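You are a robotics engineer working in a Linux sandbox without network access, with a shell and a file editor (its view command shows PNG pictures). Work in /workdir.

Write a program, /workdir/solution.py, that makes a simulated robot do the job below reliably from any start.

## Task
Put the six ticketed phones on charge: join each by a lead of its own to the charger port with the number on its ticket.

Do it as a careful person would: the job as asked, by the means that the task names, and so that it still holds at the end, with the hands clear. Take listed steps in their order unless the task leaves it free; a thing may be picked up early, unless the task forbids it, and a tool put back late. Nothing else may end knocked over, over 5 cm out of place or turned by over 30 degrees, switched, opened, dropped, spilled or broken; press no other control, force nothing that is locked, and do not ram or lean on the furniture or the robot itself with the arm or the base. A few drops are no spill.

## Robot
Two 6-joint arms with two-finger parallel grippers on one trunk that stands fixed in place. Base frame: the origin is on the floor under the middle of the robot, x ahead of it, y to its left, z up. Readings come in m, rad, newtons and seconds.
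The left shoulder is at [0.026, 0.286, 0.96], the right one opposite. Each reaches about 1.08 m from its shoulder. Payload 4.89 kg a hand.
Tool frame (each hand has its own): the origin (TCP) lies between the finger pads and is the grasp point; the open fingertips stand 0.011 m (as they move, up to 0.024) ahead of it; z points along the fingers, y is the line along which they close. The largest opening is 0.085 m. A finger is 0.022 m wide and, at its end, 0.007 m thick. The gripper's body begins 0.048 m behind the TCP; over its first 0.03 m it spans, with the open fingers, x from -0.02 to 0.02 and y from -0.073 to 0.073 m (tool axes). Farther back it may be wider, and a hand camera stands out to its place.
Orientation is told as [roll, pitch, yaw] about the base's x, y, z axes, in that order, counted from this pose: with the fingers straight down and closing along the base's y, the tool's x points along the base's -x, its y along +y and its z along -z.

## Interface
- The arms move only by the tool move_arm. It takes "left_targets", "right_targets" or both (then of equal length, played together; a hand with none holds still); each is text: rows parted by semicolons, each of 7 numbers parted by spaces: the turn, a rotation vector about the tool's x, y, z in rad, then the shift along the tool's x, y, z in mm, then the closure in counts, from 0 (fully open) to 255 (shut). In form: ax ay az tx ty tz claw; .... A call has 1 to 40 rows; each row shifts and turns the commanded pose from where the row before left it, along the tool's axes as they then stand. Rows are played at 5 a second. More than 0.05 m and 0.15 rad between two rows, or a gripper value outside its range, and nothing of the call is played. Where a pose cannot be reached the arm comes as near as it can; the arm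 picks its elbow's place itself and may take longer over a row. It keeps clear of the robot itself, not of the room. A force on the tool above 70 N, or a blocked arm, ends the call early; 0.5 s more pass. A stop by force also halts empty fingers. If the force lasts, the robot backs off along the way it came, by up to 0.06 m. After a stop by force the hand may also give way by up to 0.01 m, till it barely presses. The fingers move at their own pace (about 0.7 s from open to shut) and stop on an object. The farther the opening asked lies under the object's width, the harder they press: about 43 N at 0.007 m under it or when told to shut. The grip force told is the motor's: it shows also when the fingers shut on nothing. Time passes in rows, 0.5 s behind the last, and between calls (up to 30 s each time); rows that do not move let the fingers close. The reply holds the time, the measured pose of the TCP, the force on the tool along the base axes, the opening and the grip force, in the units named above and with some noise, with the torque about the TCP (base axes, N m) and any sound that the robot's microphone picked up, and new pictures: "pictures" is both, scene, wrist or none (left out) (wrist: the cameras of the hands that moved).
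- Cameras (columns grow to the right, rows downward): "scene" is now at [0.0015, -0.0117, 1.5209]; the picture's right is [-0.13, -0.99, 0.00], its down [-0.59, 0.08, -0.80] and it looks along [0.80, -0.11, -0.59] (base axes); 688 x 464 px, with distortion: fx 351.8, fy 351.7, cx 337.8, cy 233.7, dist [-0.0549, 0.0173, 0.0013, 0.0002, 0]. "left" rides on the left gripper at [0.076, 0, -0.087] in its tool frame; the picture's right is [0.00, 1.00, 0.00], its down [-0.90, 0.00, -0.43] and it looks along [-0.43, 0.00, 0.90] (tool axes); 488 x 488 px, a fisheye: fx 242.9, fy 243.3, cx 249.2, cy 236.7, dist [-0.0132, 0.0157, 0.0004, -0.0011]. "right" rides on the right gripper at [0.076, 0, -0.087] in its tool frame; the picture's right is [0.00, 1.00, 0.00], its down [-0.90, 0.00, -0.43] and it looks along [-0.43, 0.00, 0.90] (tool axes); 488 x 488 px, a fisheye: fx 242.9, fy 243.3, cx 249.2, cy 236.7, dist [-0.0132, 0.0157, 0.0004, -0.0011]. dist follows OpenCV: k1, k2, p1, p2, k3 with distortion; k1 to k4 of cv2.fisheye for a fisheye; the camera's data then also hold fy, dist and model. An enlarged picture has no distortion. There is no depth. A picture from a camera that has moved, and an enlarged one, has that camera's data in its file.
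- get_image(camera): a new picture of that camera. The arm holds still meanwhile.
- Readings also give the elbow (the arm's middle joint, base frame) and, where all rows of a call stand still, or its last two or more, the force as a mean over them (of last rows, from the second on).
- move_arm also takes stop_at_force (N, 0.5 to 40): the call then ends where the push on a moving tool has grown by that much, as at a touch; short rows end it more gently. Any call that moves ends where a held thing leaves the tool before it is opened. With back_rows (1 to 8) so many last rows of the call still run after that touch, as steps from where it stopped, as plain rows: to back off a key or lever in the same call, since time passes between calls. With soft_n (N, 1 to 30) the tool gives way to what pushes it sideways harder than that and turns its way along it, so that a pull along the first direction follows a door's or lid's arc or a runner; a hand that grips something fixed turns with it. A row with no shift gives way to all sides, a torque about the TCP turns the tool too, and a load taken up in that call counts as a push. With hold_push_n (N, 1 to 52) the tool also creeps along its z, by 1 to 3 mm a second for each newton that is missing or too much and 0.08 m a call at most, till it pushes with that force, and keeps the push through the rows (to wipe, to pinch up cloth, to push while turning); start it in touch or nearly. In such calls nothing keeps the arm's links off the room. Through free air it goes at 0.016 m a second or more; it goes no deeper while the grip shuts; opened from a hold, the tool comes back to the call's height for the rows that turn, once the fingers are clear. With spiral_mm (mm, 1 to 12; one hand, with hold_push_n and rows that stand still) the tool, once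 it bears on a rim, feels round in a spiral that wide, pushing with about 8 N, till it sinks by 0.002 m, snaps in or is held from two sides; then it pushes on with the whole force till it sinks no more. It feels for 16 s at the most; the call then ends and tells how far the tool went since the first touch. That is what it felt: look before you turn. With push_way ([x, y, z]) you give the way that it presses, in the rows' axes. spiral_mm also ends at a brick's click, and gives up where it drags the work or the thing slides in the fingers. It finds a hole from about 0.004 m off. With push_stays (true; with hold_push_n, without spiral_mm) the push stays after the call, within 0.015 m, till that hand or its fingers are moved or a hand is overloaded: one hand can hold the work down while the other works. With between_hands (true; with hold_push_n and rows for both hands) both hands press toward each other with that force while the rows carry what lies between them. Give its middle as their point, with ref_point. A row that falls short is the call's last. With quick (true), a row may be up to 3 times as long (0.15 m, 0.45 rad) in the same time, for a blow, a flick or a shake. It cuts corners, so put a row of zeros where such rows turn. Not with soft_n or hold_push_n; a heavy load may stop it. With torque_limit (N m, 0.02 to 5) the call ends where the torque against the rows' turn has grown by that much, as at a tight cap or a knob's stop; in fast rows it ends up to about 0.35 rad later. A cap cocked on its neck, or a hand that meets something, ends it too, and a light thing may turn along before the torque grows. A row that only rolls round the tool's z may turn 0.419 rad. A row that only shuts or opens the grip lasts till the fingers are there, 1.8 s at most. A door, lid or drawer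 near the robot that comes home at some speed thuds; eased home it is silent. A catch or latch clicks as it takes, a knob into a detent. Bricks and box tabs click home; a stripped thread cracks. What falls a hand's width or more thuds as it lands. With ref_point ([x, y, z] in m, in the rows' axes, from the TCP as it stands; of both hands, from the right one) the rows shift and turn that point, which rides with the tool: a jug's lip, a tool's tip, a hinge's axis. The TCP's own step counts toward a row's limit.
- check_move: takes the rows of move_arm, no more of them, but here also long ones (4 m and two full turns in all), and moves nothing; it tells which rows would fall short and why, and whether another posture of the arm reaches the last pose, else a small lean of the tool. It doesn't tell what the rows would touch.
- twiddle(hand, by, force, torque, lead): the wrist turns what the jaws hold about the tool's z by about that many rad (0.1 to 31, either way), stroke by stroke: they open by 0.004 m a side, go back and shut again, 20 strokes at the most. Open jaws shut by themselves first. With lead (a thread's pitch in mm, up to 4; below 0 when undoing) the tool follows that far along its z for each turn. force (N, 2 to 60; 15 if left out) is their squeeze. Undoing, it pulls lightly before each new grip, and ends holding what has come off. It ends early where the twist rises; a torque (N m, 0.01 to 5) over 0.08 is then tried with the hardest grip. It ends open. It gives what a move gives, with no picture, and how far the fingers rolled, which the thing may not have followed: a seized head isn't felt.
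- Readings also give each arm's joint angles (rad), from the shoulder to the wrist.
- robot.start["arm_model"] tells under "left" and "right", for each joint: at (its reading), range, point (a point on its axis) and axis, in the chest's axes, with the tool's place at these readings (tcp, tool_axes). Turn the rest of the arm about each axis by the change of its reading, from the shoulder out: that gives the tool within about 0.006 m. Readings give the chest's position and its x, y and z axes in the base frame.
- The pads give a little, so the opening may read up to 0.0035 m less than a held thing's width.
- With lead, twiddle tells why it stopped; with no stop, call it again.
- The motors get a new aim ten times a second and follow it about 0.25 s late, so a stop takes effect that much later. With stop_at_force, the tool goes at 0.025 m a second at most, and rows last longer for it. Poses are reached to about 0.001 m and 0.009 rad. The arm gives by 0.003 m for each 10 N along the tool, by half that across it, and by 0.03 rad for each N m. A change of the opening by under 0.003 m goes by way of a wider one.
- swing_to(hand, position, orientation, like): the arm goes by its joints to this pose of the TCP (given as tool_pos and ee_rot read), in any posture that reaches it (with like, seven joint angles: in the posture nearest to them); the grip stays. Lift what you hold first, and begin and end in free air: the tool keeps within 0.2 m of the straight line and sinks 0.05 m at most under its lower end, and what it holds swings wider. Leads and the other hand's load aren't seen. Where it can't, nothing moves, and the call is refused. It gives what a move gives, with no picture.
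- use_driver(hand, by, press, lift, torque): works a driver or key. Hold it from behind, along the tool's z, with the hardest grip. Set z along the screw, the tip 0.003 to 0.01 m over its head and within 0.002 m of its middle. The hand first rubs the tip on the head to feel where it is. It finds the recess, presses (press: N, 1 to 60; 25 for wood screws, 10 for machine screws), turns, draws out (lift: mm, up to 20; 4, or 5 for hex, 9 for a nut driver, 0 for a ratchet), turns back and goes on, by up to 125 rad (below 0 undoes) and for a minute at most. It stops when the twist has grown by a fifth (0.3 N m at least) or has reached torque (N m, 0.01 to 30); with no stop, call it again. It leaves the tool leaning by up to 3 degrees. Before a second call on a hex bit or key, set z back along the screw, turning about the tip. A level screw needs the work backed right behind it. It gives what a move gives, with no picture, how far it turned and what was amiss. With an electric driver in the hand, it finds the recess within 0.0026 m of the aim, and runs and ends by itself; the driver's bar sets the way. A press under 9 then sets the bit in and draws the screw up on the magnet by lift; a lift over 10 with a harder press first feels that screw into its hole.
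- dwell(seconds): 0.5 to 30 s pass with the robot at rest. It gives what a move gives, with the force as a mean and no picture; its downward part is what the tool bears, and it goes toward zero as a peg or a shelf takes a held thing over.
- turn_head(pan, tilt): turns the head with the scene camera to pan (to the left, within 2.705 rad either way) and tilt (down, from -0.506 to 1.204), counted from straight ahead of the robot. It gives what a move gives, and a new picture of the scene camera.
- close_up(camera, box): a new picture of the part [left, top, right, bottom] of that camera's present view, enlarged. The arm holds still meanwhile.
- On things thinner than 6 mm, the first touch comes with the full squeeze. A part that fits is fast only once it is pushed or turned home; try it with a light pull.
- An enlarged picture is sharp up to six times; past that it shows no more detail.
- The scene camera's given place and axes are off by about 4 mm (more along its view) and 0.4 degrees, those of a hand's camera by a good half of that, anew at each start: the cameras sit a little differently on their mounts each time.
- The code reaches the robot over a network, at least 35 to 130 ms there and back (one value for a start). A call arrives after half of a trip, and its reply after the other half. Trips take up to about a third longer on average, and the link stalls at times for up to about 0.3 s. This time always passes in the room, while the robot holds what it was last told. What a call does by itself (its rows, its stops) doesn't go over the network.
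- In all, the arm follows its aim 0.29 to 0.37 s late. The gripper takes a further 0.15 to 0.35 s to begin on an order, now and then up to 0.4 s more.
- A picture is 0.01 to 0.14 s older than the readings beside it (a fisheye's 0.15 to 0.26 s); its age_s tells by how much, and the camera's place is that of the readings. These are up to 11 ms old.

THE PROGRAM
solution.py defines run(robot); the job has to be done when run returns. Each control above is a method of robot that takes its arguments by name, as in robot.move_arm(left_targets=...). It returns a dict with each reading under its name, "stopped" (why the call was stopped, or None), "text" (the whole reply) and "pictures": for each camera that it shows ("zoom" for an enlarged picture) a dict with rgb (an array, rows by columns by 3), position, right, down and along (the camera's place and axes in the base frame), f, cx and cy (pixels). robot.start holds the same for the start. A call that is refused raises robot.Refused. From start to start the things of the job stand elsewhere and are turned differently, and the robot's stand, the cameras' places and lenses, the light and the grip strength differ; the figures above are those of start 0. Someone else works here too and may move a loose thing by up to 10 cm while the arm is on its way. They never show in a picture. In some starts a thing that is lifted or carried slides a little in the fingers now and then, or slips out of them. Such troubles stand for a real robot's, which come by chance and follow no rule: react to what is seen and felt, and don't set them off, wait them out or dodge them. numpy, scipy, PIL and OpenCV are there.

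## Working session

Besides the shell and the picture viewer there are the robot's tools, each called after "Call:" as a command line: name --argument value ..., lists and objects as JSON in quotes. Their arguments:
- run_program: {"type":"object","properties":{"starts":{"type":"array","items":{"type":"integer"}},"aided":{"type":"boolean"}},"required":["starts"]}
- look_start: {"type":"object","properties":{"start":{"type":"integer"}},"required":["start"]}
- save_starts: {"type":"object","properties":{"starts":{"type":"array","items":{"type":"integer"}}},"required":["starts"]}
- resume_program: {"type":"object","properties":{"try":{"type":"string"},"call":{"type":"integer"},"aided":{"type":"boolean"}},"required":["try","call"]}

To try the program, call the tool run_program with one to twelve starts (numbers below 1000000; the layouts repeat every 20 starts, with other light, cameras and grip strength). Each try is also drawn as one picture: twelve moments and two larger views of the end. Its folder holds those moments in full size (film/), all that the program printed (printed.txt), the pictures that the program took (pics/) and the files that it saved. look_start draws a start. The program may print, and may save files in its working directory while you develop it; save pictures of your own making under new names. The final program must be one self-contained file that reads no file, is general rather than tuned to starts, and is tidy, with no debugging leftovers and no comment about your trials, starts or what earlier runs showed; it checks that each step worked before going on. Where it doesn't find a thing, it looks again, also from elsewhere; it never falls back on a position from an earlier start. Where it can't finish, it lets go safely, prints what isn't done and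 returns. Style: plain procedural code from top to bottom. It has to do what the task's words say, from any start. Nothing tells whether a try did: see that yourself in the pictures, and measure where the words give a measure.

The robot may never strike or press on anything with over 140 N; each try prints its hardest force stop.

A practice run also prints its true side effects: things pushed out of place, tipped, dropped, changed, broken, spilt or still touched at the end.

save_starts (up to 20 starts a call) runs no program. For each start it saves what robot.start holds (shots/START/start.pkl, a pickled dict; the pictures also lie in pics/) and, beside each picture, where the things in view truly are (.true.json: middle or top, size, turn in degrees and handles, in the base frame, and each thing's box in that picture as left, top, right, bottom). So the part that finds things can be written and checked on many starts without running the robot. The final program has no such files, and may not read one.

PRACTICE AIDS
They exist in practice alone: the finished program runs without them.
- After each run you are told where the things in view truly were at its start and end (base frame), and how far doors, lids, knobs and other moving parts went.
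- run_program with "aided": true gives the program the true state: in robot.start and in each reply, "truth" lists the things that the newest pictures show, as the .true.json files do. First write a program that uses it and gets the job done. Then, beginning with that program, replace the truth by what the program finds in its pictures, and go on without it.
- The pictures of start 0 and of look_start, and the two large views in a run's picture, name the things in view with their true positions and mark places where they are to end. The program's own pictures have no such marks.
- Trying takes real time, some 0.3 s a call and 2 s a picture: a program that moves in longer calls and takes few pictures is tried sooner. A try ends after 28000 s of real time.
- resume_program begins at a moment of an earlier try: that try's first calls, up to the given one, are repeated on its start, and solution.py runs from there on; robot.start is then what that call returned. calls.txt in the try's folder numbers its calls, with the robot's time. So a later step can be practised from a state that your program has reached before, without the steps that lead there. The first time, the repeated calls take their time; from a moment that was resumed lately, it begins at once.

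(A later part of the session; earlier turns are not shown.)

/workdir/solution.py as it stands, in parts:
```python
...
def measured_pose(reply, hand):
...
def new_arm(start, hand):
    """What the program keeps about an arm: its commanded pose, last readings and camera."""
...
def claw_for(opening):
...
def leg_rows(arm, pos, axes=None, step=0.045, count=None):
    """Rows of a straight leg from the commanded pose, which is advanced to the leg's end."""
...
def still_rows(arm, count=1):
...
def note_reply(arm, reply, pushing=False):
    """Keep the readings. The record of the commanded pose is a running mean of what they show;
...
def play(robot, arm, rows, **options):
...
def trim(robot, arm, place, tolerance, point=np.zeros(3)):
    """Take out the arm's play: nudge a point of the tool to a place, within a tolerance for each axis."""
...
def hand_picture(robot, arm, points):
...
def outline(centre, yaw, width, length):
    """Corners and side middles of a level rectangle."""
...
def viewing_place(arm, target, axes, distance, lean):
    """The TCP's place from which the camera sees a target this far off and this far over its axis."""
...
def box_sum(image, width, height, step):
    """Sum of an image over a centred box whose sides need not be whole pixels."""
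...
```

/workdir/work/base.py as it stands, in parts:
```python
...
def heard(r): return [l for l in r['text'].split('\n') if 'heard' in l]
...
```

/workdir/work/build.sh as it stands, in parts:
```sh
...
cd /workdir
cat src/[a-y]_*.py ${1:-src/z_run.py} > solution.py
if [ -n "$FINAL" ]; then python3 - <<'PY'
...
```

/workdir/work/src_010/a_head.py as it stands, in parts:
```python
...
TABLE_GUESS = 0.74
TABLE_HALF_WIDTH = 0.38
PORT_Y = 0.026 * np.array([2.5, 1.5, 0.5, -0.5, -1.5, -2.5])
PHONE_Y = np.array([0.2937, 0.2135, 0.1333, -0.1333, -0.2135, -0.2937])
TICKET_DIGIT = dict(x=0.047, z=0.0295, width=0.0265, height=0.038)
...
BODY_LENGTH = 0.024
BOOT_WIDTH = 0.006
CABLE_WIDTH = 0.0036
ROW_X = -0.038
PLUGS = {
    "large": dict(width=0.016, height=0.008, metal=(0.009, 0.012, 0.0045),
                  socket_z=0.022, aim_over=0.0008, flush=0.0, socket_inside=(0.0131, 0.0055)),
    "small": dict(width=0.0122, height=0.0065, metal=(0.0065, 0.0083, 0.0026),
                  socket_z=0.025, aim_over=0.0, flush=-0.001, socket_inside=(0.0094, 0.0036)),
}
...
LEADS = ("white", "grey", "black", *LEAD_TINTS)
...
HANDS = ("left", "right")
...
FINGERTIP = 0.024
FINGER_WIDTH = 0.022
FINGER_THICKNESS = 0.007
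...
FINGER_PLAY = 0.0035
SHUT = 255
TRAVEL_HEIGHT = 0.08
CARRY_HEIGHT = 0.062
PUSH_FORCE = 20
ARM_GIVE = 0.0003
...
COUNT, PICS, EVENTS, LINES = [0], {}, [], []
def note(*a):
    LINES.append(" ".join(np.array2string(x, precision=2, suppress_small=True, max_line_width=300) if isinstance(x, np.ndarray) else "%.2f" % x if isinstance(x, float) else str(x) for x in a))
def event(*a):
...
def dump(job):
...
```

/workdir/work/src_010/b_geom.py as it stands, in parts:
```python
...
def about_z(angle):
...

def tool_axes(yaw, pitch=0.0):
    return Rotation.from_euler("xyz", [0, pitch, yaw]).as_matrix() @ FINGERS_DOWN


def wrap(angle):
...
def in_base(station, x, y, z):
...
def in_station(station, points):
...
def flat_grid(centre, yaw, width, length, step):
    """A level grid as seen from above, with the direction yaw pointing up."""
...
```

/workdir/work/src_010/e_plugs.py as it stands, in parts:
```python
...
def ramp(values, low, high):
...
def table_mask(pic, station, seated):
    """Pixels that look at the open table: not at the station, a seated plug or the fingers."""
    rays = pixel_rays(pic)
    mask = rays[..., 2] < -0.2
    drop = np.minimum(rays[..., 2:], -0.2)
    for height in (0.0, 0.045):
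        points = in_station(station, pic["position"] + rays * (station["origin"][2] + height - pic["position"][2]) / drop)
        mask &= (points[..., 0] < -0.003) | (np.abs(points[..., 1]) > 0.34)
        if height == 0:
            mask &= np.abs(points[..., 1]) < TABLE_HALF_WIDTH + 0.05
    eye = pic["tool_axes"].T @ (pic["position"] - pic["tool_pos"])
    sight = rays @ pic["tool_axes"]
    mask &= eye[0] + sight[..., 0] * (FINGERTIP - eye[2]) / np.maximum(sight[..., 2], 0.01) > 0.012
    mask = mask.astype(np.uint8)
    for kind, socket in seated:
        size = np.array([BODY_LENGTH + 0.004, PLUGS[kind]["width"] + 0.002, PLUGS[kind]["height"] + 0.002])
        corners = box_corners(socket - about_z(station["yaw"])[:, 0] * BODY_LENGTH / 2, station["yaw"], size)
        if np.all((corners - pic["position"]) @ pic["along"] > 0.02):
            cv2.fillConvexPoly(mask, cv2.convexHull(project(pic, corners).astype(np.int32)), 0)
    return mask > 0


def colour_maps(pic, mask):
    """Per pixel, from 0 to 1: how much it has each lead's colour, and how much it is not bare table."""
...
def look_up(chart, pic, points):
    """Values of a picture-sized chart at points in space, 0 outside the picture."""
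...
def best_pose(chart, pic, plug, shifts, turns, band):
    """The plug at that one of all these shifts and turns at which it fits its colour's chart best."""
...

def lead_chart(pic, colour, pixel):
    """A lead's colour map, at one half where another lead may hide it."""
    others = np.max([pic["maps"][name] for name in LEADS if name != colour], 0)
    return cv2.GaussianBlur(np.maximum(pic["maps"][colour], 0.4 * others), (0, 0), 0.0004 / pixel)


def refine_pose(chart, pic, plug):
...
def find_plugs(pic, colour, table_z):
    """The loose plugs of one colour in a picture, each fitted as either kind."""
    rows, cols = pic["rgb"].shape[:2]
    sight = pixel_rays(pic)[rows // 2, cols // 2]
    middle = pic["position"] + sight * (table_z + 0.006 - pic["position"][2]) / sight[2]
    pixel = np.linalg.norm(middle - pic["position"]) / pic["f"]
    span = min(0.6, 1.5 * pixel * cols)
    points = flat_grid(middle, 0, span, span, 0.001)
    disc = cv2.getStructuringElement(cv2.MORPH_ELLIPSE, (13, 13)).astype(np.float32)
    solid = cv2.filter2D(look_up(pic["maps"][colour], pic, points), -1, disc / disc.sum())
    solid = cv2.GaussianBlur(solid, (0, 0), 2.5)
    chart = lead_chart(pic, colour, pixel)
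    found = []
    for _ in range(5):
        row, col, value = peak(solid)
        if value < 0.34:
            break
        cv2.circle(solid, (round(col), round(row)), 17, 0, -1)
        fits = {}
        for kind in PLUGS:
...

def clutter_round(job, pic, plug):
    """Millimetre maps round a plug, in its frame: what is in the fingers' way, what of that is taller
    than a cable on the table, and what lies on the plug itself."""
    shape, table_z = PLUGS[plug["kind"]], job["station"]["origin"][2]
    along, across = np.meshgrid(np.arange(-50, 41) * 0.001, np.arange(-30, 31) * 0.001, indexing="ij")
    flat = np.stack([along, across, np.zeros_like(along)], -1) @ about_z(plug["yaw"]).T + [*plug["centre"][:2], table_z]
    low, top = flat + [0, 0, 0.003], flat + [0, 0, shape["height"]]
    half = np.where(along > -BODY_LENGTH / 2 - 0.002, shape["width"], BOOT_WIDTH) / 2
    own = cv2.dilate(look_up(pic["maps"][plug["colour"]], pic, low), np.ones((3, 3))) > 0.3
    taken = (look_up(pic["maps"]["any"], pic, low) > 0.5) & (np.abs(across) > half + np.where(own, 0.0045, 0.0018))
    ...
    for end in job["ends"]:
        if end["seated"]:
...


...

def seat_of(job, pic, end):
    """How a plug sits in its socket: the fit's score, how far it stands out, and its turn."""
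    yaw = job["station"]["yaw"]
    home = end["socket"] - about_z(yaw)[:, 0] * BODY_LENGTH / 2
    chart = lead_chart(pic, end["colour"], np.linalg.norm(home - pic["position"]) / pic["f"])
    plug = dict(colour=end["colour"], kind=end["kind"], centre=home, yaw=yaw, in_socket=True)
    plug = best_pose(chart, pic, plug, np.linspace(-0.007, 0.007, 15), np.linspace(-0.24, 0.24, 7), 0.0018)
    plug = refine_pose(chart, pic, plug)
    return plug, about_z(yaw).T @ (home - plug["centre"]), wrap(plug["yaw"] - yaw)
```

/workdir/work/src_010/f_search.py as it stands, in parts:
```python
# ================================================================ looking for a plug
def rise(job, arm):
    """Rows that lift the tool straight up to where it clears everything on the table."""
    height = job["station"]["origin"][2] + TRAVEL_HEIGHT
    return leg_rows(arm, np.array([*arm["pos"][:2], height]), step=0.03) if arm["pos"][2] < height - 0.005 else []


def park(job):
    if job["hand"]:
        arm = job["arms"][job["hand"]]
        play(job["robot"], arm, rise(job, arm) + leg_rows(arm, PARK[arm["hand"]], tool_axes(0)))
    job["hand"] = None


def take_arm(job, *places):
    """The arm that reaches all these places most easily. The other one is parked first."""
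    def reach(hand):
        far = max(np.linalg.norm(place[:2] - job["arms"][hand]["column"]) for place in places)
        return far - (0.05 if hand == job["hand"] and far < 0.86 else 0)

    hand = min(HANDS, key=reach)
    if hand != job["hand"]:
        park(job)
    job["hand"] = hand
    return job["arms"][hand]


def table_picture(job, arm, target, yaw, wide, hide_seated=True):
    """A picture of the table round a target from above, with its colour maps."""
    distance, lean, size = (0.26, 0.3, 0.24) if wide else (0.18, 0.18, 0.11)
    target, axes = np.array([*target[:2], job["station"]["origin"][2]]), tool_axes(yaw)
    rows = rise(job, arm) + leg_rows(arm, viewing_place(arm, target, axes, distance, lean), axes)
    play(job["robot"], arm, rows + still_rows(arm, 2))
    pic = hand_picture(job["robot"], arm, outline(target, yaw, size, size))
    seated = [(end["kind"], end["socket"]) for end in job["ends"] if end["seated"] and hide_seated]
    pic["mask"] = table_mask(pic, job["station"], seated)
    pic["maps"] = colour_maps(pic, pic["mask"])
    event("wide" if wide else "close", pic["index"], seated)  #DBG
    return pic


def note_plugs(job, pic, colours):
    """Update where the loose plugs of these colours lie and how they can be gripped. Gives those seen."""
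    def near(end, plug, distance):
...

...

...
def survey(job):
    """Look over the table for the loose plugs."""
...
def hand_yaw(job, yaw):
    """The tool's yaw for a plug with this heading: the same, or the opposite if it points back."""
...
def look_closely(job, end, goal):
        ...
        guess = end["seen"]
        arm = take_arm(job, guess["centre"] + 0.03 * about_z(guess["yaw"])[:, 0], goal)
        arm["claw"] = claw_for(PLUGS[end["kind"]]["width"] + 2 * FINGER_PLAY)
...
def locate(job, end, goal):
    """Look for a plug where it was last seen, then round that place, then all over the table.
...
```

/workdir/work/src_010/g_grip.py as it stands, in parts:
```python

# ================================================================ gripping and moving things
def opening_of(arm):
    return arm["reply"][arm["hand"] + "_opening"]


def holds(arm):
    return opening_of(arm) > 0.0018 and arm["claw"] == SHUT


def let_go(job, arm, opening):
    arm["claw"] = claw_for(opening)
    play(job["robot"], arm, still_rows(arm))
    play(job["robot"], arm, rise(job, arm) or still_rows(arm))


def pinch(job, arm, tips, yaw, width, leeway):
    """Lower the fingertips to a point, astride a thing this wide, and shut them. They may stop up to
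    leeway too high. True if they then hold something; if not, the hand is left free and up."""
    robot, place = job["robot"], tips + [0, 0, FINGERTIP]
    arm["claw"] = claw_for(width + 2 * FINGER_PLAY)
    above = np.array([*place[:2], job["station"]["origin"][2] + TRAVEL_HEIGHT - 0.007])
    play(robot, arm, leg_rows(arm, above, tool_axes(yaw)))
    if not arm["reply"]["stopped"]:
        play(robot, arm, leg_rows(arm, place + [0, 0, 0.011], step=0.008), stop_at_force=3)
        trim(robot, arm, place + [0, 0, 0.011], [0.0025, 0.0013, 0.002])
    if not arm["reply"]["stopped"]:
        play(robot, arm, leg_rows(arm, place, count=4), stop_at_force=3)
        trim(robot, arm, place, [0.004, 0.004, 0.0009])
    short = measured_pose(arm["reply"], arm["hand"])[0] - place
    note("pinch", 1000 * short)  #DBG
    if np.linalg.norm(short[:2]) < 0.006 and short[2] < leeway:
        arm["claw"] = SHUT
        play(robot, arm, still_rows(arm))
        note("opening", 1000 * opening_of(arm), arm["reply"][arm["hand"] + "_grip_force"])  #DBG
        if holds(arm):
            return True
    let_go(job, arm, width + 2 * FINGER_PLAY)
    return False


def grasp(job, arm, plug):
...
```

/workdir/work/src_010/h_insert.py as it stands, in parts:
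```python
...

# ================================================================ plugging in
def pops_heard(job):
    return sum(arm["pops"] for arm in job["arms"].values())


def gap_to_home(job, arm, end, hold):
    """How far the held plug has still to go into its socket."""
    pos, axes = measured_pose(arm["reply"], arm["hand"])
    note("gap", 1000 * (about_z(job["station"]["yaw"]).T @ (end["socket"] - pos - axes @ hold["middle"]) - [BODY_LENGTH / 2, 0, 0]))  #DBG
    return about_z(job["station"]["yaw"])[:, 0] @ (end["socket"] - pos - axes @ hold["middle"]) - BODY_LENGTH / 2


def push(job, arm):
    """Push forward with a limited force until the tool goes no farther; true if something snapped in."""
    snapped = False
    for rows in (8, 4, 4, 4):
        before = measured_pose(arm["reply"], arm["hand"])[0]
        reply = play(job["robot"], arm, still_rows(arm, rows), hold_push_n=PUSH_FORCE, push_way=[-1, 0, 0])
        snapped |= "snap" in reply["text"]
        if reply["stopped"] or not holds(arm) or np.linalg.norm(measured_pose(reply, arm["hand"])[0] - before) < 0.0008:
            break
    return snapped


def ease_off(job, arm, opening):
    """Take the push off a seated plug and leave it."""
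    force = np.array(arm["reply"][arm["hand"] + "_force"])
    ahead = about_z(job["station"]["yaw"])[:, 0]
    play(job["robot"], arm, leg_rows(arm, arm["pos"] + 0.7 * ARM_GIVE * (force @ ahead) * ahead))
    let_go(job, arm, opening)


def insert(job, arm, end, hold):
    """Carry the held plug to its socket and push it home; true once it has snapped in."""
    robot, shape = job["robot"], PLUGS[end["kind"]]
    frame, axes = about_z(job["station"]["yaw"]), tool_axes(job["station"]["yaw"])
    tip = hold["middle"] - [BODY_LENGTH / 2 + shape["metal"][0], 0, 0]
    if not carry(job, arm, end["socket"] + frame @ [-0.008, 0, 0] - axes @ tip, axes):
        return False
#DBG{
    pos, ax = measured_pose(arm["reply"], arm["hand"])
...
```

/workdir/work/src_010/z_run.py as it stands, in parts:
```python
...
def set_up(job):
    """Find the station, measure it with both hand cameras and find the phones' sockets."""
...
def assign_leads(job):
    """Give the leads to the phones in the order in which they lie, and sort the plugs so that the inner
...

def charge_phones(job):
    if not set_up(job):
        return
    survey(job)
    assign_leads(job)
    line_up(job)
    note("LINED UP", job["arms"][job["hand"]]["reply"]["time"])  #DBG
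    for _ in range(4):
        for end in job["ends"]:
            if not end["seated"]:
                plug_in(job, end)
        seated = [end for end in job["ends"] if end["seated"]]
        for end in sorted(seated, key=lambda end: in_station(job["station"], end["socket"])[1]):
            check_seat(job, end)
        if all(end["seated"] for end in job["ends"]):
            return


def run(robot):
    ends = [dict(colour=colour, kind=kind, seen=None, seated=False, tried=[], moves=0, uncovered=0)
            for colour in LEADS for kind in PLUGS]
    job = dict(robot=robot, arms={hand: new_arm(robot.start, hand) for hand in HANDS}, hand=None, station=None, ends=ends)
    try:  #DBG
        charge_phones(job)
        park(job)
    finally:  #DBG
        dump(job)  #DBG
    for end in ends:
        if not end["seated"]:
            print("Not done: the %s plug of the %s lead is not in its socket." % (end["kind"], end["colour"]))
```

```bash
cd /workdir && python3 - <<'EOF'
def sub(path, old, new):
    s=open(path).read(); assert s.count(old)==1,(path,old,s.count(old)); open(path,'w').write(s.replace(old,new))
def between(path, a, b, new):
    s=open(path).read(); i=s.index(a); j=s.index(b,i) if b else len(s); open(path,'w').write(s[:i]+new+s[j:])

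sub('src/b_geom.py','''def tool_axes(''','''def heading(yaw):
    """Level unit vectors for one yaw or several."""
    return np.stack([np.cos(yaw), np.sin(yaw), np.zeros_like(yaw, float)], -1)


def at_height(point, z):
    return np.array([point[0], point[1], z])


def tool_axes(''')

between('src/e_plugs.py','def clutter_round(','def seat_of(','''def seat_of_placeholder
''')
s=open('src/e_plugs.py').read().replace('def seat_of_placeholder\n','')
s+='''

# ================================================================ choosing a grip
def follow_cable(pic, plug, table_z):
    """Points 3 mm apart along a plug's cable, from the boot on and as far as it shows, with their headings."""
    point, yaw = at_height(plug["centre"] - 0.02 * heading(plug["yaw"]), table_z + 0.0025), plug["yaw"]
    chart = lead_chart(pic, plug["colour"], point, 0.001)
    turns, ahead = np.linspace(-0.4, 0.4, 17), np.linspace(0.002, 0.012, 6)
    course = [(point, yaw)]
    for _ in range(22):
        probes = point - heading(yaw + turns)[:, None] * ahead[:, None]
        scores = look_up(chart, pic, probes).mean(1) - 0.15 * np.abs(turns)
        if scores.max() < 0.3:
            break
        yaw += turns[scores.argmax()]
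        point = point - 0.003 * heading(yaw)
        course.append((point, yaw))
    return course


def clutter_round(job, pic, plug, course):
    """Points round a plug, one for each square millimetre: those taken by other things, those taken by
    things taller than a cable on the table, those barred by the station, and those on top of the lead."""
    shape, station = PLUGS[plug["kind"]], job["station"]
    flat = flat_grid(at_height(plug["centre"] - 0.03 * heading(plug["yaw"]), station["origin"][2]),
                     plug["yaw"], 0.11, 0.12, 0.001)
    along, across, _ = np.moveaxis((flat - plug["centre"]) @ about_z(plug["yaw"]), -1, 0)
    body = (np.abs(across) < shape["width"] / 2) & (np.abs(along) < BODY_LENGTH / 2)
    lead = body | (np.abs(across) < np.where(along > 0, shape["width"], BOOT_WIDTH) / 2) & (np.abs(along) < 0.021)
    for point, _ in course:
        lead |= np.linalg.norm((flat - point)[..., :2], axis=-1) < 0.0022
    distance = 0.001 * cv2.distanceTransform((~lead).astype(np.uint8), cv2.DIST_L2, 5)

    low, top = flat + [0, 0, 0.003], flat + [0, 0, shape["height"]]
    own = cv2.dilate(look_up(pic["maps"][plug["colour"]], pic, low), np.ones((3, 3))) > 0.3
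    taken = (look_up(pic["maps"]["any"], pic, low) > 0.5) & (distance > np.where(own, 0.0048, 0.0021))
    disc = cv2.getStructuringElement(cv2.MORPH_ELLIPSE, (7, 7))
    tall = cv2.morphologyEx(taken.astype(np.uint8), cv2.MORPH_OPEN, disc) > 0
    for end in job["ends"]:
        if end["seated"]:
            tall |= taken & (np.linalg.norm(low - end["socket"], axis=-1) < 0.1)
    unseen = look_up(pic["mask"].astype(np.float32), pic, low) < 0.5
    others = np.max([pic["maps"][name] for name in LEADS if name != plug["colour"]], 0)
    hidden = others * (pic["maps"][plug["colour"]] < 0.3)
    inner = (np.abs(across) < shape["width"] / 2 - 0.0005) & (np.abs(along) < BODY_LENGTH / 2 - 0.0015)
    x, y, _ = np.moveaxis(in_station(station, flat), -1, 0)
    return dict(taken=flat[taken | unseen], tall=flat[tall | unseen],
                barred=flat[(x > -0.003) & (np.abs(y) < STATION_HALF_WIDTH)],
                on_body=flat[inner & (look_up(hidden, pic, top) > 0.5)],
                on_cable=[look_up(hidden, pic, point[None, None])[0, 0] > 0.5 for point, _ in course])


def choose_grip(job, pic, plug, tried):
    """Where along a plug or its cable, and how far over the table, the fingers meet the least clutter.
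    A grip that is fit for plugging in is called true; the others serve to bring the plug into the clear."""
    course = follow_cable(pic, plug, job["station"]["origin"][2])
    clutter = clutter_round(job, pic, plug, course)
    places = [(shift, plug["centre"] + shift * heading(plug["yaw"]), plug["yaw"],
               PLUGS[plug["kind"]]["width"] if shift > -0.0245 else BOOT_WIDTH, 0)
              for shift in np.arange(-30, 4) * 0.001]
    places += [(-0.02 - 0.003 * i, *course[i], CABLE_WIDTH, 20 * any(clutter["on_cable"][:i]))
               for i in range(4, len(course) - 3)]
    grips = []
    for shift, point, yaw, width, crossed in places:
        swept = [FINGER_WIDTH / 2 + 0.001, width / 2 + FINGER_PLAY + FINGER_THICKNESS + 0.001, 1]
        taken, tall, barred, on_body = [np.all(np.abs((clutter[name] - point) @ about_z(yaw)) < swept, 1).sum()
                                        for name in ("taken", "tall", "barred", "on_body")]
        cost = 500 * abs(shift + 0.005) + crossed + tall + 2 * max(on_body - 8, 0) + 200 * (barred > 0)
        grip = dict(shift=shift, point=point, yaw=yaw, width=width, true=False)
        if -0.0105 < shift < -0.0025:
            grips.append(dict(grip, lift=0.001, cost=cost + taken, true=True))
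            grips.append(dict(grip, lift=0.0042, cost=cost + 14 + tall + 0.05 * taken))
        else:
            grips.append(dict(grip, lift=0.001 if width > CABLE_WIDTH else 0.0003, cost=cost + 12 + taken))
    for grip in grips:
        grip["cost"] += 20 * sum(old["lift"] == grip["lift"] and abs(old["shift"] - grip["shift"]) < 0.008
                                 for old in tried)
    grip = min(grips, key=lambda grip: grip["cost"])
    grip["true"] &= abs(wrap(plug["yaw"] - job["station"]["yaw"])) < 2.0
    grip["covered"] = len(clutter["on_body"]) > 8
    grip["course"] = course  #DBG
    return grip


def cable_grip(job, pic, colour, near, keep_off):
    """Place and heading of a stretch of a lead's cable that has room for the fingers on both sides, near a
    point but outside the circles of keep_off; None if there is none."""
    step, best = 0.001, (170, None)
    centre = at_height(near, job["station"]["origin"][2] + CABLE_WIDTH / 2)
    for yaw in job["station"]["yaw"] + np.radians(np.arange(-90, 90, 12)):
        points = flat_grid(centre, yaw, 0.22, 0.22, step)
        line = box_sum(look_up(pic["maps"][colour], pic, points), 0.0025, 0.02, step) / (0.0025 * 0.02)
        taken = 1 - look_up(pic["mask"] - pic["maps"]["any"], pic, points)
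        beside = 1e6 * (box_sum(taken, 0.028, 0.026, step) - box_sum(taken, 0.008, 0.026, step))
        cost = beside + 200 * (1 - line) + 800 * np.linalg.norm(points - centre, axis=-1)
        for place, radius in keep_off:
            cost += 200 * (np.linalg.norm((points - place)[..., :2], axis=-1) < radius)
        row, col = np.unravel_index(cost.argmin(), cost.shape)
        if cost[row, col] < best[0]:
            best = (cost[row, col], (points[row, col], yaw))
    note("cable", colour, float(best[0]))  #DBG
    return best[1]


def roomy_spot(job, pic, end):
    """The place near a plug's own in the row where the picture shows the most room to lay and grip it."""
    station, step = job["station"], 0.002
    points = flat_grid(end["row"] + [0, 0, 0.003], station["yaw"], 0.2, 0.16, step)
    taken = 1 - look_up(pic["mask"] - pic["maps"]["any"], pic, points)
    cost = 1e6 * box_sum(taken, 0.042, 0.044, step) + 1500 * np.linalg.norm(points - end["row"], axis=-1)
    x, y, _ = np.moveaxis(in_station(station, points), -1, 0)
    cost += 1000 * ((x > ROW_X + 0.001) | (x < -0.13) | (np.abs(y) > STATION_HALF_WIDTH))
    return points.reshape(-1, 3)[cost.argmin()] - [0, 0, 0.003]
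'''
open('src/e_plugs.py','w').write(s)
sub('src/e_plugs.py','''def lead_chart(pic, colour, pixel):
    """A lead's colour map, at one half where another lead may hide it."""
    others = np.max([pic["maps"][name] for name in LEADS if name != colour], 0)
    return cv2.GaussianBlur(np.maximum(pic["maps"][colour], 0.4 * others), (0, 0), 0.0004 / pixel)''',
'''def lead_chart(pic, colour, place, blur=0.0004):
    """A lead's colour map, partly set where another lead may hide it, blurred by a length at a place."""
    others = np.max([pic["maps"][name] for name in LEADS if name != colour], 0)
    pixels = blur * pic["f"] / np.linalg.norm(place - pic["position"])
    return cv2.GaussianBlur(np.maximum(pic["maps"][colour], 0.4 * others), (0, 0), pixels)''')
sub('src/e_plugs.py','''    pixel = np.linalg.norm(middle - pic["position"]) / pic["f"]
    span = min(0.6, 1.5 * pixel * cols)''','''    span = min(0.6, 1.5 * cols * np.linalg.norm(middle - pic["position"]) / pic["f"])''')
sub('src/e_plugs.py','chart = lead_chart(pic, colour, pixel)','chart = lead_chart(pic, colour, middle)')
between('src/e_plugs.py','def seat_of(','# ================================================================ choosing a grip','''def seat_of(job, pic, end):
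    """A plug as it sits in its socket, and how far it stands out."""
    yaw = job["station"]["yaw"]
    home = end["socket"] - heading(yaw) * BODY_LENGTH / 2
    chart = lead_chart(pic, end["colour"], home)
    plug = dict(colour=end["colour"], kind=end["kind"], centre=home, yaw=yaw, in_socket=True)
    plug = best_pose(chart, pic, plug, np.linspace(-0.007, 0.007, 15), np.linspace(-0.24, 0.24, 7), 0.0018)
    plug = refine_pose(chart, pic, plug)
    return plug, heading(yaw) @ (home - plug["centre"]) - PLUGS[end["kind"]]["flush"]


''')
sub('src/e_plugs.py','(np.abs(points[..., 1]) > 0.34)','(np.abs(points[..., 1]) > STATION_HALF_WIDTH)')
sub('src/a_head.py','TABLE_HALF_WIDTH = 0.38\n','TABLE_HALF_WIDTH = 0.38\nSTATION_HALF_WIDTH = 0.34\n')
sub('src/a_head.py','''PARK = ''','''# Sideways and upward offsets with which a plug is offered to its socket, for a first and a second grip.
AIMS = (((0, 0), (0, -0.0018), (0, 0.0018), (0, 0.0036)), ((0, 0), (0.0015, 0), (-0.0015, 0), (0, -0.0036)))
MOST_MOVES = 18
PARK = ''')
sub('src/a_head.py','''def note(*a):''','''FAULTS, RNG = 0, [None]
def note(*a):''')

# ---- search
between('src/f_search.py','def rise(','def note_plugs(','''def rise(job, arm):
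    """Rows that lift the tool straight up to where it clears everything on the table."""
    height = job["station"]["origin"][2] + TRAVEL_HEIGHT
    return leg_rows(arm, at_height(arm["pos"], height), step=0.03) if arm["pos"][2] < height - 0.005 else []


def change_hand(job, hand):
    """Park the arm that is at work, unless it is the one wanted."""
    if job["hand"] not in (None, hand):
        arm = job["arms"][job["hand"]]
        play(job["robot"], arm, rise(job, arm) + leg_rows(arm, PARK[arm["hand"]], tool_axes(0)))
    job["hand"] = hand
    return job["arms"].get(hand)


def take_arm(job, *places):
    """The arm that reaches all these places most easily."""
    def reach(hand):
        far = max(np.linalg.norm(place[:2] - job["arms"][hand]["column"]) for place in places)
        return far - (0.05 if hand == job["hand"] and far < 0.86 else 0)

    return change_hand(job, min(HANDS, key=reach))


def table_picture(job, arm, target, yaw, wide, hide_seated=True):
    """A picture of the table round a target from above, with its colour maps."""
    distance, lean, size, back = (0.26, 0.3, 0.24, 0) if wide else (0.18, 0.18, 0.125, 0.016)
    target, axes = at_height(target, job["station"]["origin"][2]), tool_axes(yaw)
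    rows = rise(job, arm) + leg_rows(arm, viewing_place(arm, target, axes, distance, lean), axes)
    play(job["robot"], arm, rows + still_rows(arm, 2))
    pic = hand_picture(job["robot"], arm, outline(target - back * heading(yaw), yaw, size, size))
    seated = [(end["kind"], end["socket"]) for end in job["ends"] if end["seated"] and hide_seated]
    pic["mask"] = table_mask(pic, job["station"], seated)
    pic["maps"] = colour_maps(pic, pic["mask"])
    event("wide" if wide else "close", pic["index"], seated)  #DBG
    return pic


''')
sub('src/f_search.py','0.03 * about_z(guess["yaw"])[:, 0]','0.03 * heading(guess["yaw"])')

open('src/g_grip.py','w').write('''

# ================================================================ gripping and moving things
def opening_of(arm):
    return arm["reply"][arm["hand"] + "_opening"]


def holds(arm):
    return opening_of(arm) > 0.0008 and arm["claw"] == SHUT


def let_go(job, arm, opening):
    arm["claw"] = claw_for(opening)
    play(job["robot"], arm, still_rows(arm))
    play(job["robot"], arm, rise(job, arm) or still_rows(arm))


def pinch(job, arm, tips, yaw, width, leeway):
    """Lower the fingertips to a point, astride a thing this wide, and shut them. They may stop up to
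    leeway too high. True if they then hold something; if not, the hand is left free and up."""
    robot, place = job["robot"], tips + [0, 0, FINGERTIP]
    arm["claw"] = claw_for(width + 2 * FINGER_PLAY)
    above = at_height(place, job["station"]["origin"][2] + TRAVEL_HEIGHT - 0.007)
    play(robot, arm, leg_rows(arm, above, tool_axes(yaw)))
    if not arm["reply"]["stopped"]:
        play(robot, arm, leg_rows(arm, place + [0, 0, 0.011], step=0.008), stop_at_force=3)
        trim(robot, arm, place + [0, 0, 0.011], [0.0025, 0.0013, 0.002])
    if not arm["reply"]["stopped"]:
        play(robot, arm, leg_rows(arm, place, count=4), stop_at_force=3)
        trim(robot, arm, place, [0.004, 0.004, 0.0009])
    short = measured_pose(arm["reply"], arm["hand"])[0] - place
    note("pinch", 1000 * short)  #DBG
    if np.linalg.norm(short[:2]) < 0.006 and short[2] < leeway:
        arm["claw"] = SHUT
        play(robot, arm, still_rows(arm))
        note("opening", 1000 * opening_of(arm), arm["reply"][arm["hand"] + "_grip_force"])  #DBG
        if holds(arm):
            return True
    let_go(job, arm, width + 2 * FINGER_PLAY)
    return False


def grasp(job, arm, plug):
    """Take a loose plug by its chosen grip. Gives how it is held, or None: the body's middle in the tool's
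    frame, the tool's turn from the station's heading at which the plug has that heading, and whether the
    hold is fit for plugging in."""
    grip, shape, station = plug["grip"], PLUGS[plug["kind"]], job["station"]
    tips = at_height(grip["point"], station["origin"][2] + grip["lift"])
    yaw = hand_yaw(job, grip["yaw"])
    height = CABLE_WIDTH if grip["width"] == CABLE_WIDTH else shape["height"]
    if not pinch(job, arm, tips, yaw, grip["width"], height - grip["lift"] - 0.0008):
        return None
    pos, axes = measured_pose(arm["reply"], arm["hand"])
    middle = axes.T @ (plug["centre"] - pos)
    middle[1] = (axes.T @ (plug["centre"] - grip["point"]))[1]
    deep = pos[2] - FINGERTIP - tips[2] < 0.002
    return dict(middle=middle, turn=wrap(yaw - station["yaw"]) - wrap(plug["yaw"] - station["yaw"]),
                true=grip["true"] and deep and -0.002 < opening_of(arm) - shape["width"] < 0.0012)


def carry(job, arm, place, axes):
    """Take the held plug over the cables to above a place; true if it got there and is still held."""
    height = job["station"]["origin"][2] + CARRY_HEIGHT
    rows = leg_rows(arm, at_height(arm["pos"], height), step=0.015)
    rows += leg_rows(arm, at_height(place, height), axes, step=0.025)
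#DBG{
    if FAULTS and RNG[0].random() < FAULTS:
        k = int(RNG[0].integers(2, len(rows) + 1))
        note("SLIP", k, len(rows))
        job["robot"].move_arm(**{arm["hand"] + "_targets": ";".join(rows[:k])}, stop_at_force=6)
        job["robot"].move_arm(**{arm["hand"] + "_targets": "0 0 0 0 0 0 180"})
        r = job["robot"].move_arm(**{arm["hand"] + "_targets": "0 0 0 0 0 0 180;0 0 0 0 0 0 180;0 0 0 0 0 0 255;0 0 0 0 0 0 255;0 0 0 0 0 0 255"})
        arm["reply"] = r
        arm["pos"], arm["axes"] = measured_pose(r, arm["hand"])
        return False
#DBG}
    play(job["robot"], arm, rows, stop_at_force=6)
    return holds(arm) and not arm["reply"]["stopped"]


def put_down(job, arm, height):
    """Lower what is held until the tool is at a height or it touches, and leave it there."""
    if holds(arm):
        play(job["robot"], arm, leg_rows(arm, at_height(arm["pos"], height), step=0.003), stop_at_force=3)
    let_go(job, arm, opening_of(arm) + 2 * FINGER_PLAY)


def lay_down(job, arm, end, hold, spot):
    """Put the held plug on the table, pointing at the station, with its cable trailing behind it."""
    plug, yaw = end["seen"], job["station"]["yaw"]
    turn = np.clip(hold["turn"], -1.7, 1.7)
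    axes = tool_axes(yaw + turn)
    place = at_height(spot, plug["centre"][2]) - axes @ hold["middle"]
    if holds(arm) and carry(job, arm, place - 0.02 * heading(yaw), axes):
        play(job["robot"], arm, leg_rows(arm, place + [0, 0, 0.012], step=0.012), stop_at_force=6)
    centre = at_height(arm["pos"] + arm["axes"] @ hold["middle"], plug["centre"][2])
    end["seen"] = dict(plug, centre=centre, yaw=yaw + turn - hold["turn"])
    put_down(job, arm, place[2])


def move_cable(job, arm, point, yaw, shift, lift):
    """Pick a cable up at a point and put it down a little way off."""
    if pinch(job, arm, at_height(point, job["station"]["origin"][2] + 0.0003), yaw, CABLE_WIDTH, 0.0025):
        start = arm["pos"]
        rows = leg_rows(arm, start + [0, 0, lift], step=0.008)
        play(job["robot"], arm, rows + leg_rows(arm, start + shift + [0, 0, lift], step=0.008), stop_at_force=4)
        put_down(job, arm, start[2] + 0.003)


def uncover(job, arm, end):
    """Move aside the cable that lies on a plug; false if it is not free to be moved."""
    plug, station = end["seen"], job["station"]
    pic = table_picture(job, arm, plug["centre"], station["yaw"], True)
    points = flat_grid(plug["centre"], plug["yaw"], 0.02, 0.028, 0.001)
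    shares = {colour: look_up(pic["maps"][colour], pic, points) for colour in LEADS if colour != end["colour"]}
    colour = max(shares, key=lambda colour: shares[colour].sum())
    others = [other for other in job["ends"] if other["colour"] == colour]
    if shares[colour].sum() < 15 or any(other["seated"] for other in others):
        return False
    keep_off = [(plug["centre"], 0.02)] + [(other["seen"]["centre"], 0.07) for other in others if other["seen"]]
    found = cable_grip(job, pic, colour, plug["centre"], keep_off)
    if found is None:
        return False
    point, yaw = found
    across = heading(yaw + np.pi / 2)
    side = (np.average(points.reshape(-1, 3), 0, shares[colour].ravel()) - plug["centre"]) @ across
    note("UNCOVER", end["colour"], end["kind"], colour, 1000 * in_station(station, point), float(yaw), 1000 * side)  #DBG
    move_cable(job, arm, point, yaw, np.copysign(0.04, side) * across, 0.025)
    return True


def draw_out(job, end):
    """Draw a lead a little way along its cable, to bring a plug that hides or is wedged into the open."""
    station = job["station"]
    last = end["seen"]["centre"] if end["seen"] else end["row"]
    middle = in_base(station, -0.11, in_station(station, last)[1], 0)
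    arm = take_arm(job, middle, last)
    keep_off = [(last, 0.035)] + [(other["socket"], 0.11) for other in job["ends"]
                                  if other["colour"] == end["colour"] and other["seated"]]
    pic = table_picture(job, arm, middle, station["yaw"], True)
    found = cable_grip(job, pic, end["colour"], last, keep_off + end["drawn"][-1:])
    if found:
        point, yaw = found
        end["drawn"].append((point, 0.03))
        shift = np.copysign(0.04, (point - last) @ heading(yaw)) * heading(yaw)
        if in_station(station, last + shift)[0] < -0.17:
            shift = 0.04 * heading(station["yaw"])
        note("DRAW", end["colour"], end["kind"], 1000 * in_station(station, point), float(yaw))  #DBG
        move_cable(job, arm, point, yaw, shift, 0.02)
    else:
        end["drawn"] = []


def take_up(job, arm, end):
    """Grip the plug under the hand, or work it free first. Gives how it is held, or None."""
    plug = end["seen"]
    grip = plug["grip"]
    note("GRIP", end["colour"], end["kind"], arm["hand"], 1000 * in_station(job["station"], plug["centre"])[:2], float(plug["yaw"]), "s%.0f l%.0f t%d c%.0f cov%d" % (1000 * grip["shift"], 1000 * grip["lift"], grip["true"], grip["cost"], grip["covered"]))  #DBG
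    end["uncovering"] = grip["covered"] and not end["uncovering"]
    if end["uncovering"] and uncover(job, arm, end):
        return None
    if grip["cost"] > 85:
        end["tried"] = []
        draw_out(job, end)
        return None
    hold = grasp(job, arm, plug)
    end["tried"] = [] if hold else end["tried"] + [grip]
    overhung = any(other["seated"] and np.linalg.norm(other["socket"] - plug["centre"]) < 0.05
                   for other in job["ends"])
    if hold and grip["shift"] < -0.015 and (grip["covered"] or overhung):
        back = arm["pos"] - 0.03 * heading(grip["yaw"]) + [0, 0, 0.005]
        play(job["robot"], arm, leg_rows(arm, back, step=0.006), stop_at_force=3)
    return hold
''')

open('src/h_insert.py','w').write('''

# ================================================================ plugging in
def pops_heard(job):
    return sum(arm["pops"] for arm in job["arms"].values())


#DBG{
def gap_to_home(job, arm, end, hold):
    pos, axes = measured_pose(arm["reply"], arm["hand"])
    note("gap", 1000 * (about_z(job["station"]["yaw"]).T @ (end["socket"] - pos - axes @ hold["middle"]) - [BODY_LENGTH / 2, 0, 0]))
#DBG}


def push(job, arm):
    """Push forward with a limited force until the tool goes no farther; true if something snapped in."""
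    snapped = False
    for rows in (9, 4, 4, 4):
        before = measured_pose(arm["reply"], arm["hand"])[0]
        reply = play(job["robot"], arm, still_rows(arm, rows), hold_push_n=PUSH_FORCE, push_way=[-1, 0, 0])
        snapped |= "snap" in reply["text"]
        moved = np.linalg.norm(measured_pose(reply, arm["hand"])[0] - before)
        if reply["stopped"] or not holds(arm) or moved < 0.0008:
            break
    return snapped


def ease_off(job, arm, opening):
    """Take the push off a seated plug and leave it."""
    force, ahead = np.array(arm["reply"][arm["hand"] + "_force"]), heading(job["station"]["yaw"])
    play(job["robot"], arm, leg_rows(arm, arm["pos"] + 0.7 * ARM_GIVE * (force @ ahead) * ahead))
    let_go(job, arm, opening)


def insert(job, arm, end, hold):
    """Carry the held plug to its socket and push it home; true once it has snapped in."""
    robot, shape, yaw = job["robot"], PLUGS[end["kind"]], job["station"]["yaw"]
    axes, ahead = tool_axes(yaw), heading(yaw)
    tip = hold["middle"] - [BODY_LENGTH / 2 + shape["metal"][0], 0, 0]
    if not carry(job, arm, end["socket"] - 0.008 * ahead - axes @ tip, axes):
        return False
#DBG{
    pos, ax = measured_pose(arm["reply"], arm["hand"])
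    event("inhand", hand_picture(robot, arm, outline(pos + ax @ hold["middle"], yaw, 0.04, 0.05))["index"], end["colour"], end["kind"], hold)
#DBG}
    end["offers"] += 1
    for side, up in AIMS[(end["offers"] - 1) % 2]:
        aim = end["socket"] + about_z(yaw) @ [-0.0065, side, up + shape["aim_over"]]
        play(robot, arm, leg_rows(arm, aim - axes @ tip, axes, step=0.006), stop_at_force=4)
        trim(robot, arm, aim, [0.002, 0.0006, 0.0007], tip)
        pos, turned = measured_pose(arm["reply"], arm["hand"])
        if not holds(arm) or np.linalg.norm(aim - pos - turned @ tip) > 0.004:
            return False
        gap_to_home(job, arm, end, hold)  #DBG
        snapped = push(job, arm)
        gap_to_home(job, arm, end, hold)  #DBG
        if snapped and holds(arm):
            return True
        back = arm["pos"] + ahead * (ahead @ (aim - axes @ tip - arm["pos"]))
        play(robot, arm, leg_rows(arm, back, step=0.005))
    return False


def press_home(job, arm, plug):
    """Take a plug that is in its socket by the boot and push it."""
    boot = plug["centre"] - (BODY_LENGTH + FINGER_WIDTH + 0.005) / 2 * heading(plug["yaw"]) - [0, 0, 0.006]
    if pinch(job, arm, boot, job["station"]["yaw"], BOOT_WIDTH, 0.004):
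        push(job, arm)
        ease_off(job, arm, BOOT_WIDTH + 2 * FINGER_PLAY)


def check_seat(job, end):
    """Look at a plug in its socket, and press it home if it stands out more than at the first look.
    One that has left its socket counts as loose again; that takes less proof after a pop was heard."""
    arm, yaw = change_hand(job, end["hand"]), job["station"]["yaw"]
    for presses in range(3):
        pic = table_picture(job, arm, end["socket"] - 0.024 * heading(yaw), yaw, False, hide_seated=False)
        plug, out = seat_of(job, pic, end)
        if end["first_look"] is None:
            end["first_look"] = np.clip(out, -0.002, 0.001)
        end["out"] = out - end["first_look"]
        note("SEAT", pic["index"], end["colour"], end["kind"], plug["score"], 1000 * out, 1000 * end["out"], float(np.degrees(wrap(plug["yaw"] - yaw))))  #DBG
        least = 0.6 if pops_heard(job) > end["pops"] else 0.35
        if plug["score"] < least or out > PLUGS[end["kind"]]["metal"][0] - 0.001:
            below = at_height(end["socket"] - 0.03 * heading(yaw), end["seen"]["centre"][2])
            end.update(seated=False, seen=dict(end["seen"], centre=below, yaw=yaw))
            return
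        if presses == 2 or end["out"] < 0.0007 * (1 + presses):
            end["pops"] = pops_heard(job)
            return
        press_home(job, arm, plug)


def check_seats(job):
    seated = [end for end in job["ends"] if end["seated"]]
    for end in sorted(seated, key=lambda end: (end["hand"] != job["hand"], end["socket"][1])):
        check_seat(job, end)


# ================================================================ keeping the loose plugs in order
def crowding(job, end, spot):
    """How much the other plugs are in the way of a plug laid at a spot."""
    yaw = job["station"]["yaw"]
    others = [other["socket"] - 0.02 * heading(yaw) if other["seated"] else other["seen"]["centre"]
              for other in job["ends"] if other is not end and other["seen"]]
    gaps = np.abs((np.reshape(others, (-1, 3)) - spot) @ about_z(yaw))
    return float(np.sum(ramp(gaps[:, 1], 0.034, 0.02) * ramp(gaps[:, 0], 0.055, 0.04)))


def row_spot(job, end):
    """A plug's place in the row, or the nearest one that has room."""
    left = heading(job["station"]["yaw"] + np.pi / 2)
    spots = [end["row"] + shift * left for shift in np.arange(-14, 15) * 0.004]
    return min(spots, key=lambda spot: crowding(job, end, spot) + 8 * np.linalg.norm(spot - end["row"]))


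def in_row(job, end):
    """Whether a plug lies at its place in the row; less is asked of one whose cable keeps pulling it off."""
    plug = end["seen"]
    return (plug is not None and np.linalg.norm((plug["centre"] - end["row"])[:2]) < 0.014 + 0.012 * end["laid"]
            and abs(wrap(plug["yaw"] - job["station"]["yaw"])) < 0.6 + 0.2 * end["laid"])


def ready(job, end):
    return in_row(job, end) and end["seen"]["grip"]["true"] and not end["seen"]["grip"]["covered"]


def trouble(job, end, waiting):
    """How awkward it is to put this plug into the row now: by its grip, the room there, and the waiting
    plugs on which its cable would come to lie. Plugs that lie far back and near the hand go first."""
    plug = end["seen"]
    if plug is None:
        return 200 + 30 * end["moves"]
    start = end["row"][:2]
    line = (plug["centre"] - 0.08 * heading(plug["yaw"]))[:2] - start
    harm = 0
    for other in waiting:
        if other is not end and other["seen"]:
            offset = other["seen"]["centre"][:2] - start
            nearest = np.clip(offset @ line / (line @ line), 0, 1) * line
            harm += ramp(np.linalg.norm(offset - nearest), 0.035, 0.015)
    way = np.linalg.norm((job["arms"][job["hand"]]["pos"] - plug["centre"])[:2])
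    return (min(plug["grip"]["cost"], 90) + 80 * crowding(job, end, end["row"]) + 25 * harm + 30 * end["moves"]
            + 60 * in_station(job["station"], plug["centre"])[0] + 40 * way)


def review(job, end, places):
    """Look at the table round some places after a change there. A plug that lies at its place in the
    row and cannot be gripped well is given another."""
    station = job["station"]
    x, y, _ = in_station(station, np.mean(places, 0))
    place = in_base(station, min(x, -0.09), y, 0)
    pic = table_picture(job, job["arms"][job["hand"]], place, station["yaw"], True)
    if (end["colour"], end["kind"]) in note_plugs(job, pic, LEADS) and in_row(job, end) and not ready(job, end):
        end["row"] = roomy_spot(job, pic, end)
        note("NEWSPOT", end["colour"], end["kind"], 1000 * in_station(station, end["row"]))  #DBG


def handle(job, end, due):
    """Take one step with a loose plug: into its socket if it is due and well held, else into the row."""
    expected = end["seen"]["grip"]["cost"] if end["seen"] else np.inf
    arm = locate(job, end, end["socket"] if due else end["row"])
    if arm is None:
        end["moves"] += 2
        draw_out(job, end)
        return
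    origin = end["seen"]["centre"]
    end["moves"] += 0.25
    if not due and ready(job, end):
        return
    if end["seen"]["grip"]["cost"] > expected + 15 and not end["reviewed"]:
        end["reviewed"] = True
        review(job, end, [origin])
        return
    end.update(moves=end["moves"] + 0.75, reviewed=False)
    hold = take_up(job, arm, end)
    if hold and due and hold["true"] and insert(job, arm, end, hold):
        ease_off(job, arm, PLUGS[end["kind"]]["width"] + 0.004)
        end.update(seated=True, hand=arm["hand"], pops=pops_heard(job), first_look=None)
        check_seat(job, end)
        return
    if hold:
        lay_down(job, arm, end, hold, row_spot(job, end))
        end["laid"] += 1
    review(job, end, [origin, end["seen"]["centre"], end["seen"]["centre"]])
''')

between('src/z_run.py','def charge_phones(',None,'''def charge_phones(job):
    """Lay the plugs in a row in front of the phones, where no cable can come to lie on them, and seat them
    in turn. The seats are checked again whenever a plug is heard to come out, and at the end."""
    survey(job)
    assign_leads(job)
    checked = False
    while True:
        loose = [end for end in job["ends"] if not end["seated"] and end["moves"] < MOST_MOVES]
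        waiting = [end for end in loose if end["moves"] < 6 and not ready(job, end)]
#DBG{
        if FAULTS and not loose and not job.get("pulled"):
            job["pulled"] = True
            end = job["ends"][int(RNG[0].integers(12))]
            if end["seated"]:
                arm, yaw = change_hand(job, end["hand"]), job["station"]["yaw"]
                pic = table_picture(job, arm, end["socket"] - 0.024 * heading(yaw), yaw, False, hide_seated=False)
                note("SLIP pull", end["colour"], end["kind"])
                if pinch(job, arm, end["socket"] - 0.0375 * heading(yaw) - [0, 0, 0.006], yaw, BOOT_WIDTH, 0.004):
                    play(job["robot"], arm, leg_rows(arm, arm["pos"] - 0.02 * heading(yaw), step=0.003))
                    let_go(job, arm, 0.013)
#DBG}
        if not checked and (not loose or any(end["seated"] and end["pops"] < pops_heard(job) for end in job["ends"])):
            check_seats(job)
            checked = True
        elif not loose:
            return
        elif any(end is not loose[0] for end in waiting):
            note("PICK", [(e["colour"], e["kind"][0], round(trouble(job, e, waiting))) for e in waiting])  #DBG
            handle(job, min(waiting, key=lambda end: trouble(job, end, waiting)), False)
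            checked = False
        else:
            handle(job, loose[0], True)
            checked = False


def withdraw(job):
    """Put down whatever is still held and park the arm."""
    if job["hand"]:
        arm = job["arms"][job["hand"]]
        note_reply(arm, job["robot"].dwell(seconds=0.5))
        if holds(arm):
            put_down(job, arm, job["station"]["origin"][2] + FINGERTIP + 0.001)
    change_hand(job, None)


def run(robot):
    ends = [dict(colour=colour, kind=kind, seen=None, seated=False, tried=[], drawn=[], moves=0, laid=0, offers=0,
                 uncovering=False, reviewed=False) for colour in LEADS for kind in PLUGS]
    arms = {hand: new_arm(robot.start, hand) for hand in HANDS}
    job = dict(robot=robot, arms=arms, hand=None, station=None, ends=ends)
    RNG[0] = np.random.default_rng(int(robot.start["pictures"]["scene"]["rgb"].sum()))  #DBG
    try:
        if set_up(job):
            charge_phones(job)
        else:
            print("The charger and the phones could not be found and measured.")
    except robot.Refused as refusal:
        print("A call was refused:", refusal)
#DBG{
    except Exception:
        import traceback
        traceback.print_exc()
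    dump(job)
#DBG}
    withdraw(job)
    for end in ends:
        if not end["seated"] or end["out"] > 0.002:
            print("Not done: the %s plug of the %s lead is not home in its socket." % (end["kind"], end["colour"]))
''')
sub('src/z_run.py','''        park(job)
        job["hand"] = hand
''','''        change_hand(job, hand)
''')
EOF
work/build.sh; grep -n "park(" solution.py; grep -n "about_z([^)]*)\[:, 0\]" src/*.py | cut -c1-150
```

```text
src/e_plugs.py:35:        corners = box_corners(socket - about_z(station["yaw"])[:, 0] * BODY_LENGTH / 2, station["yaw"], size)
```

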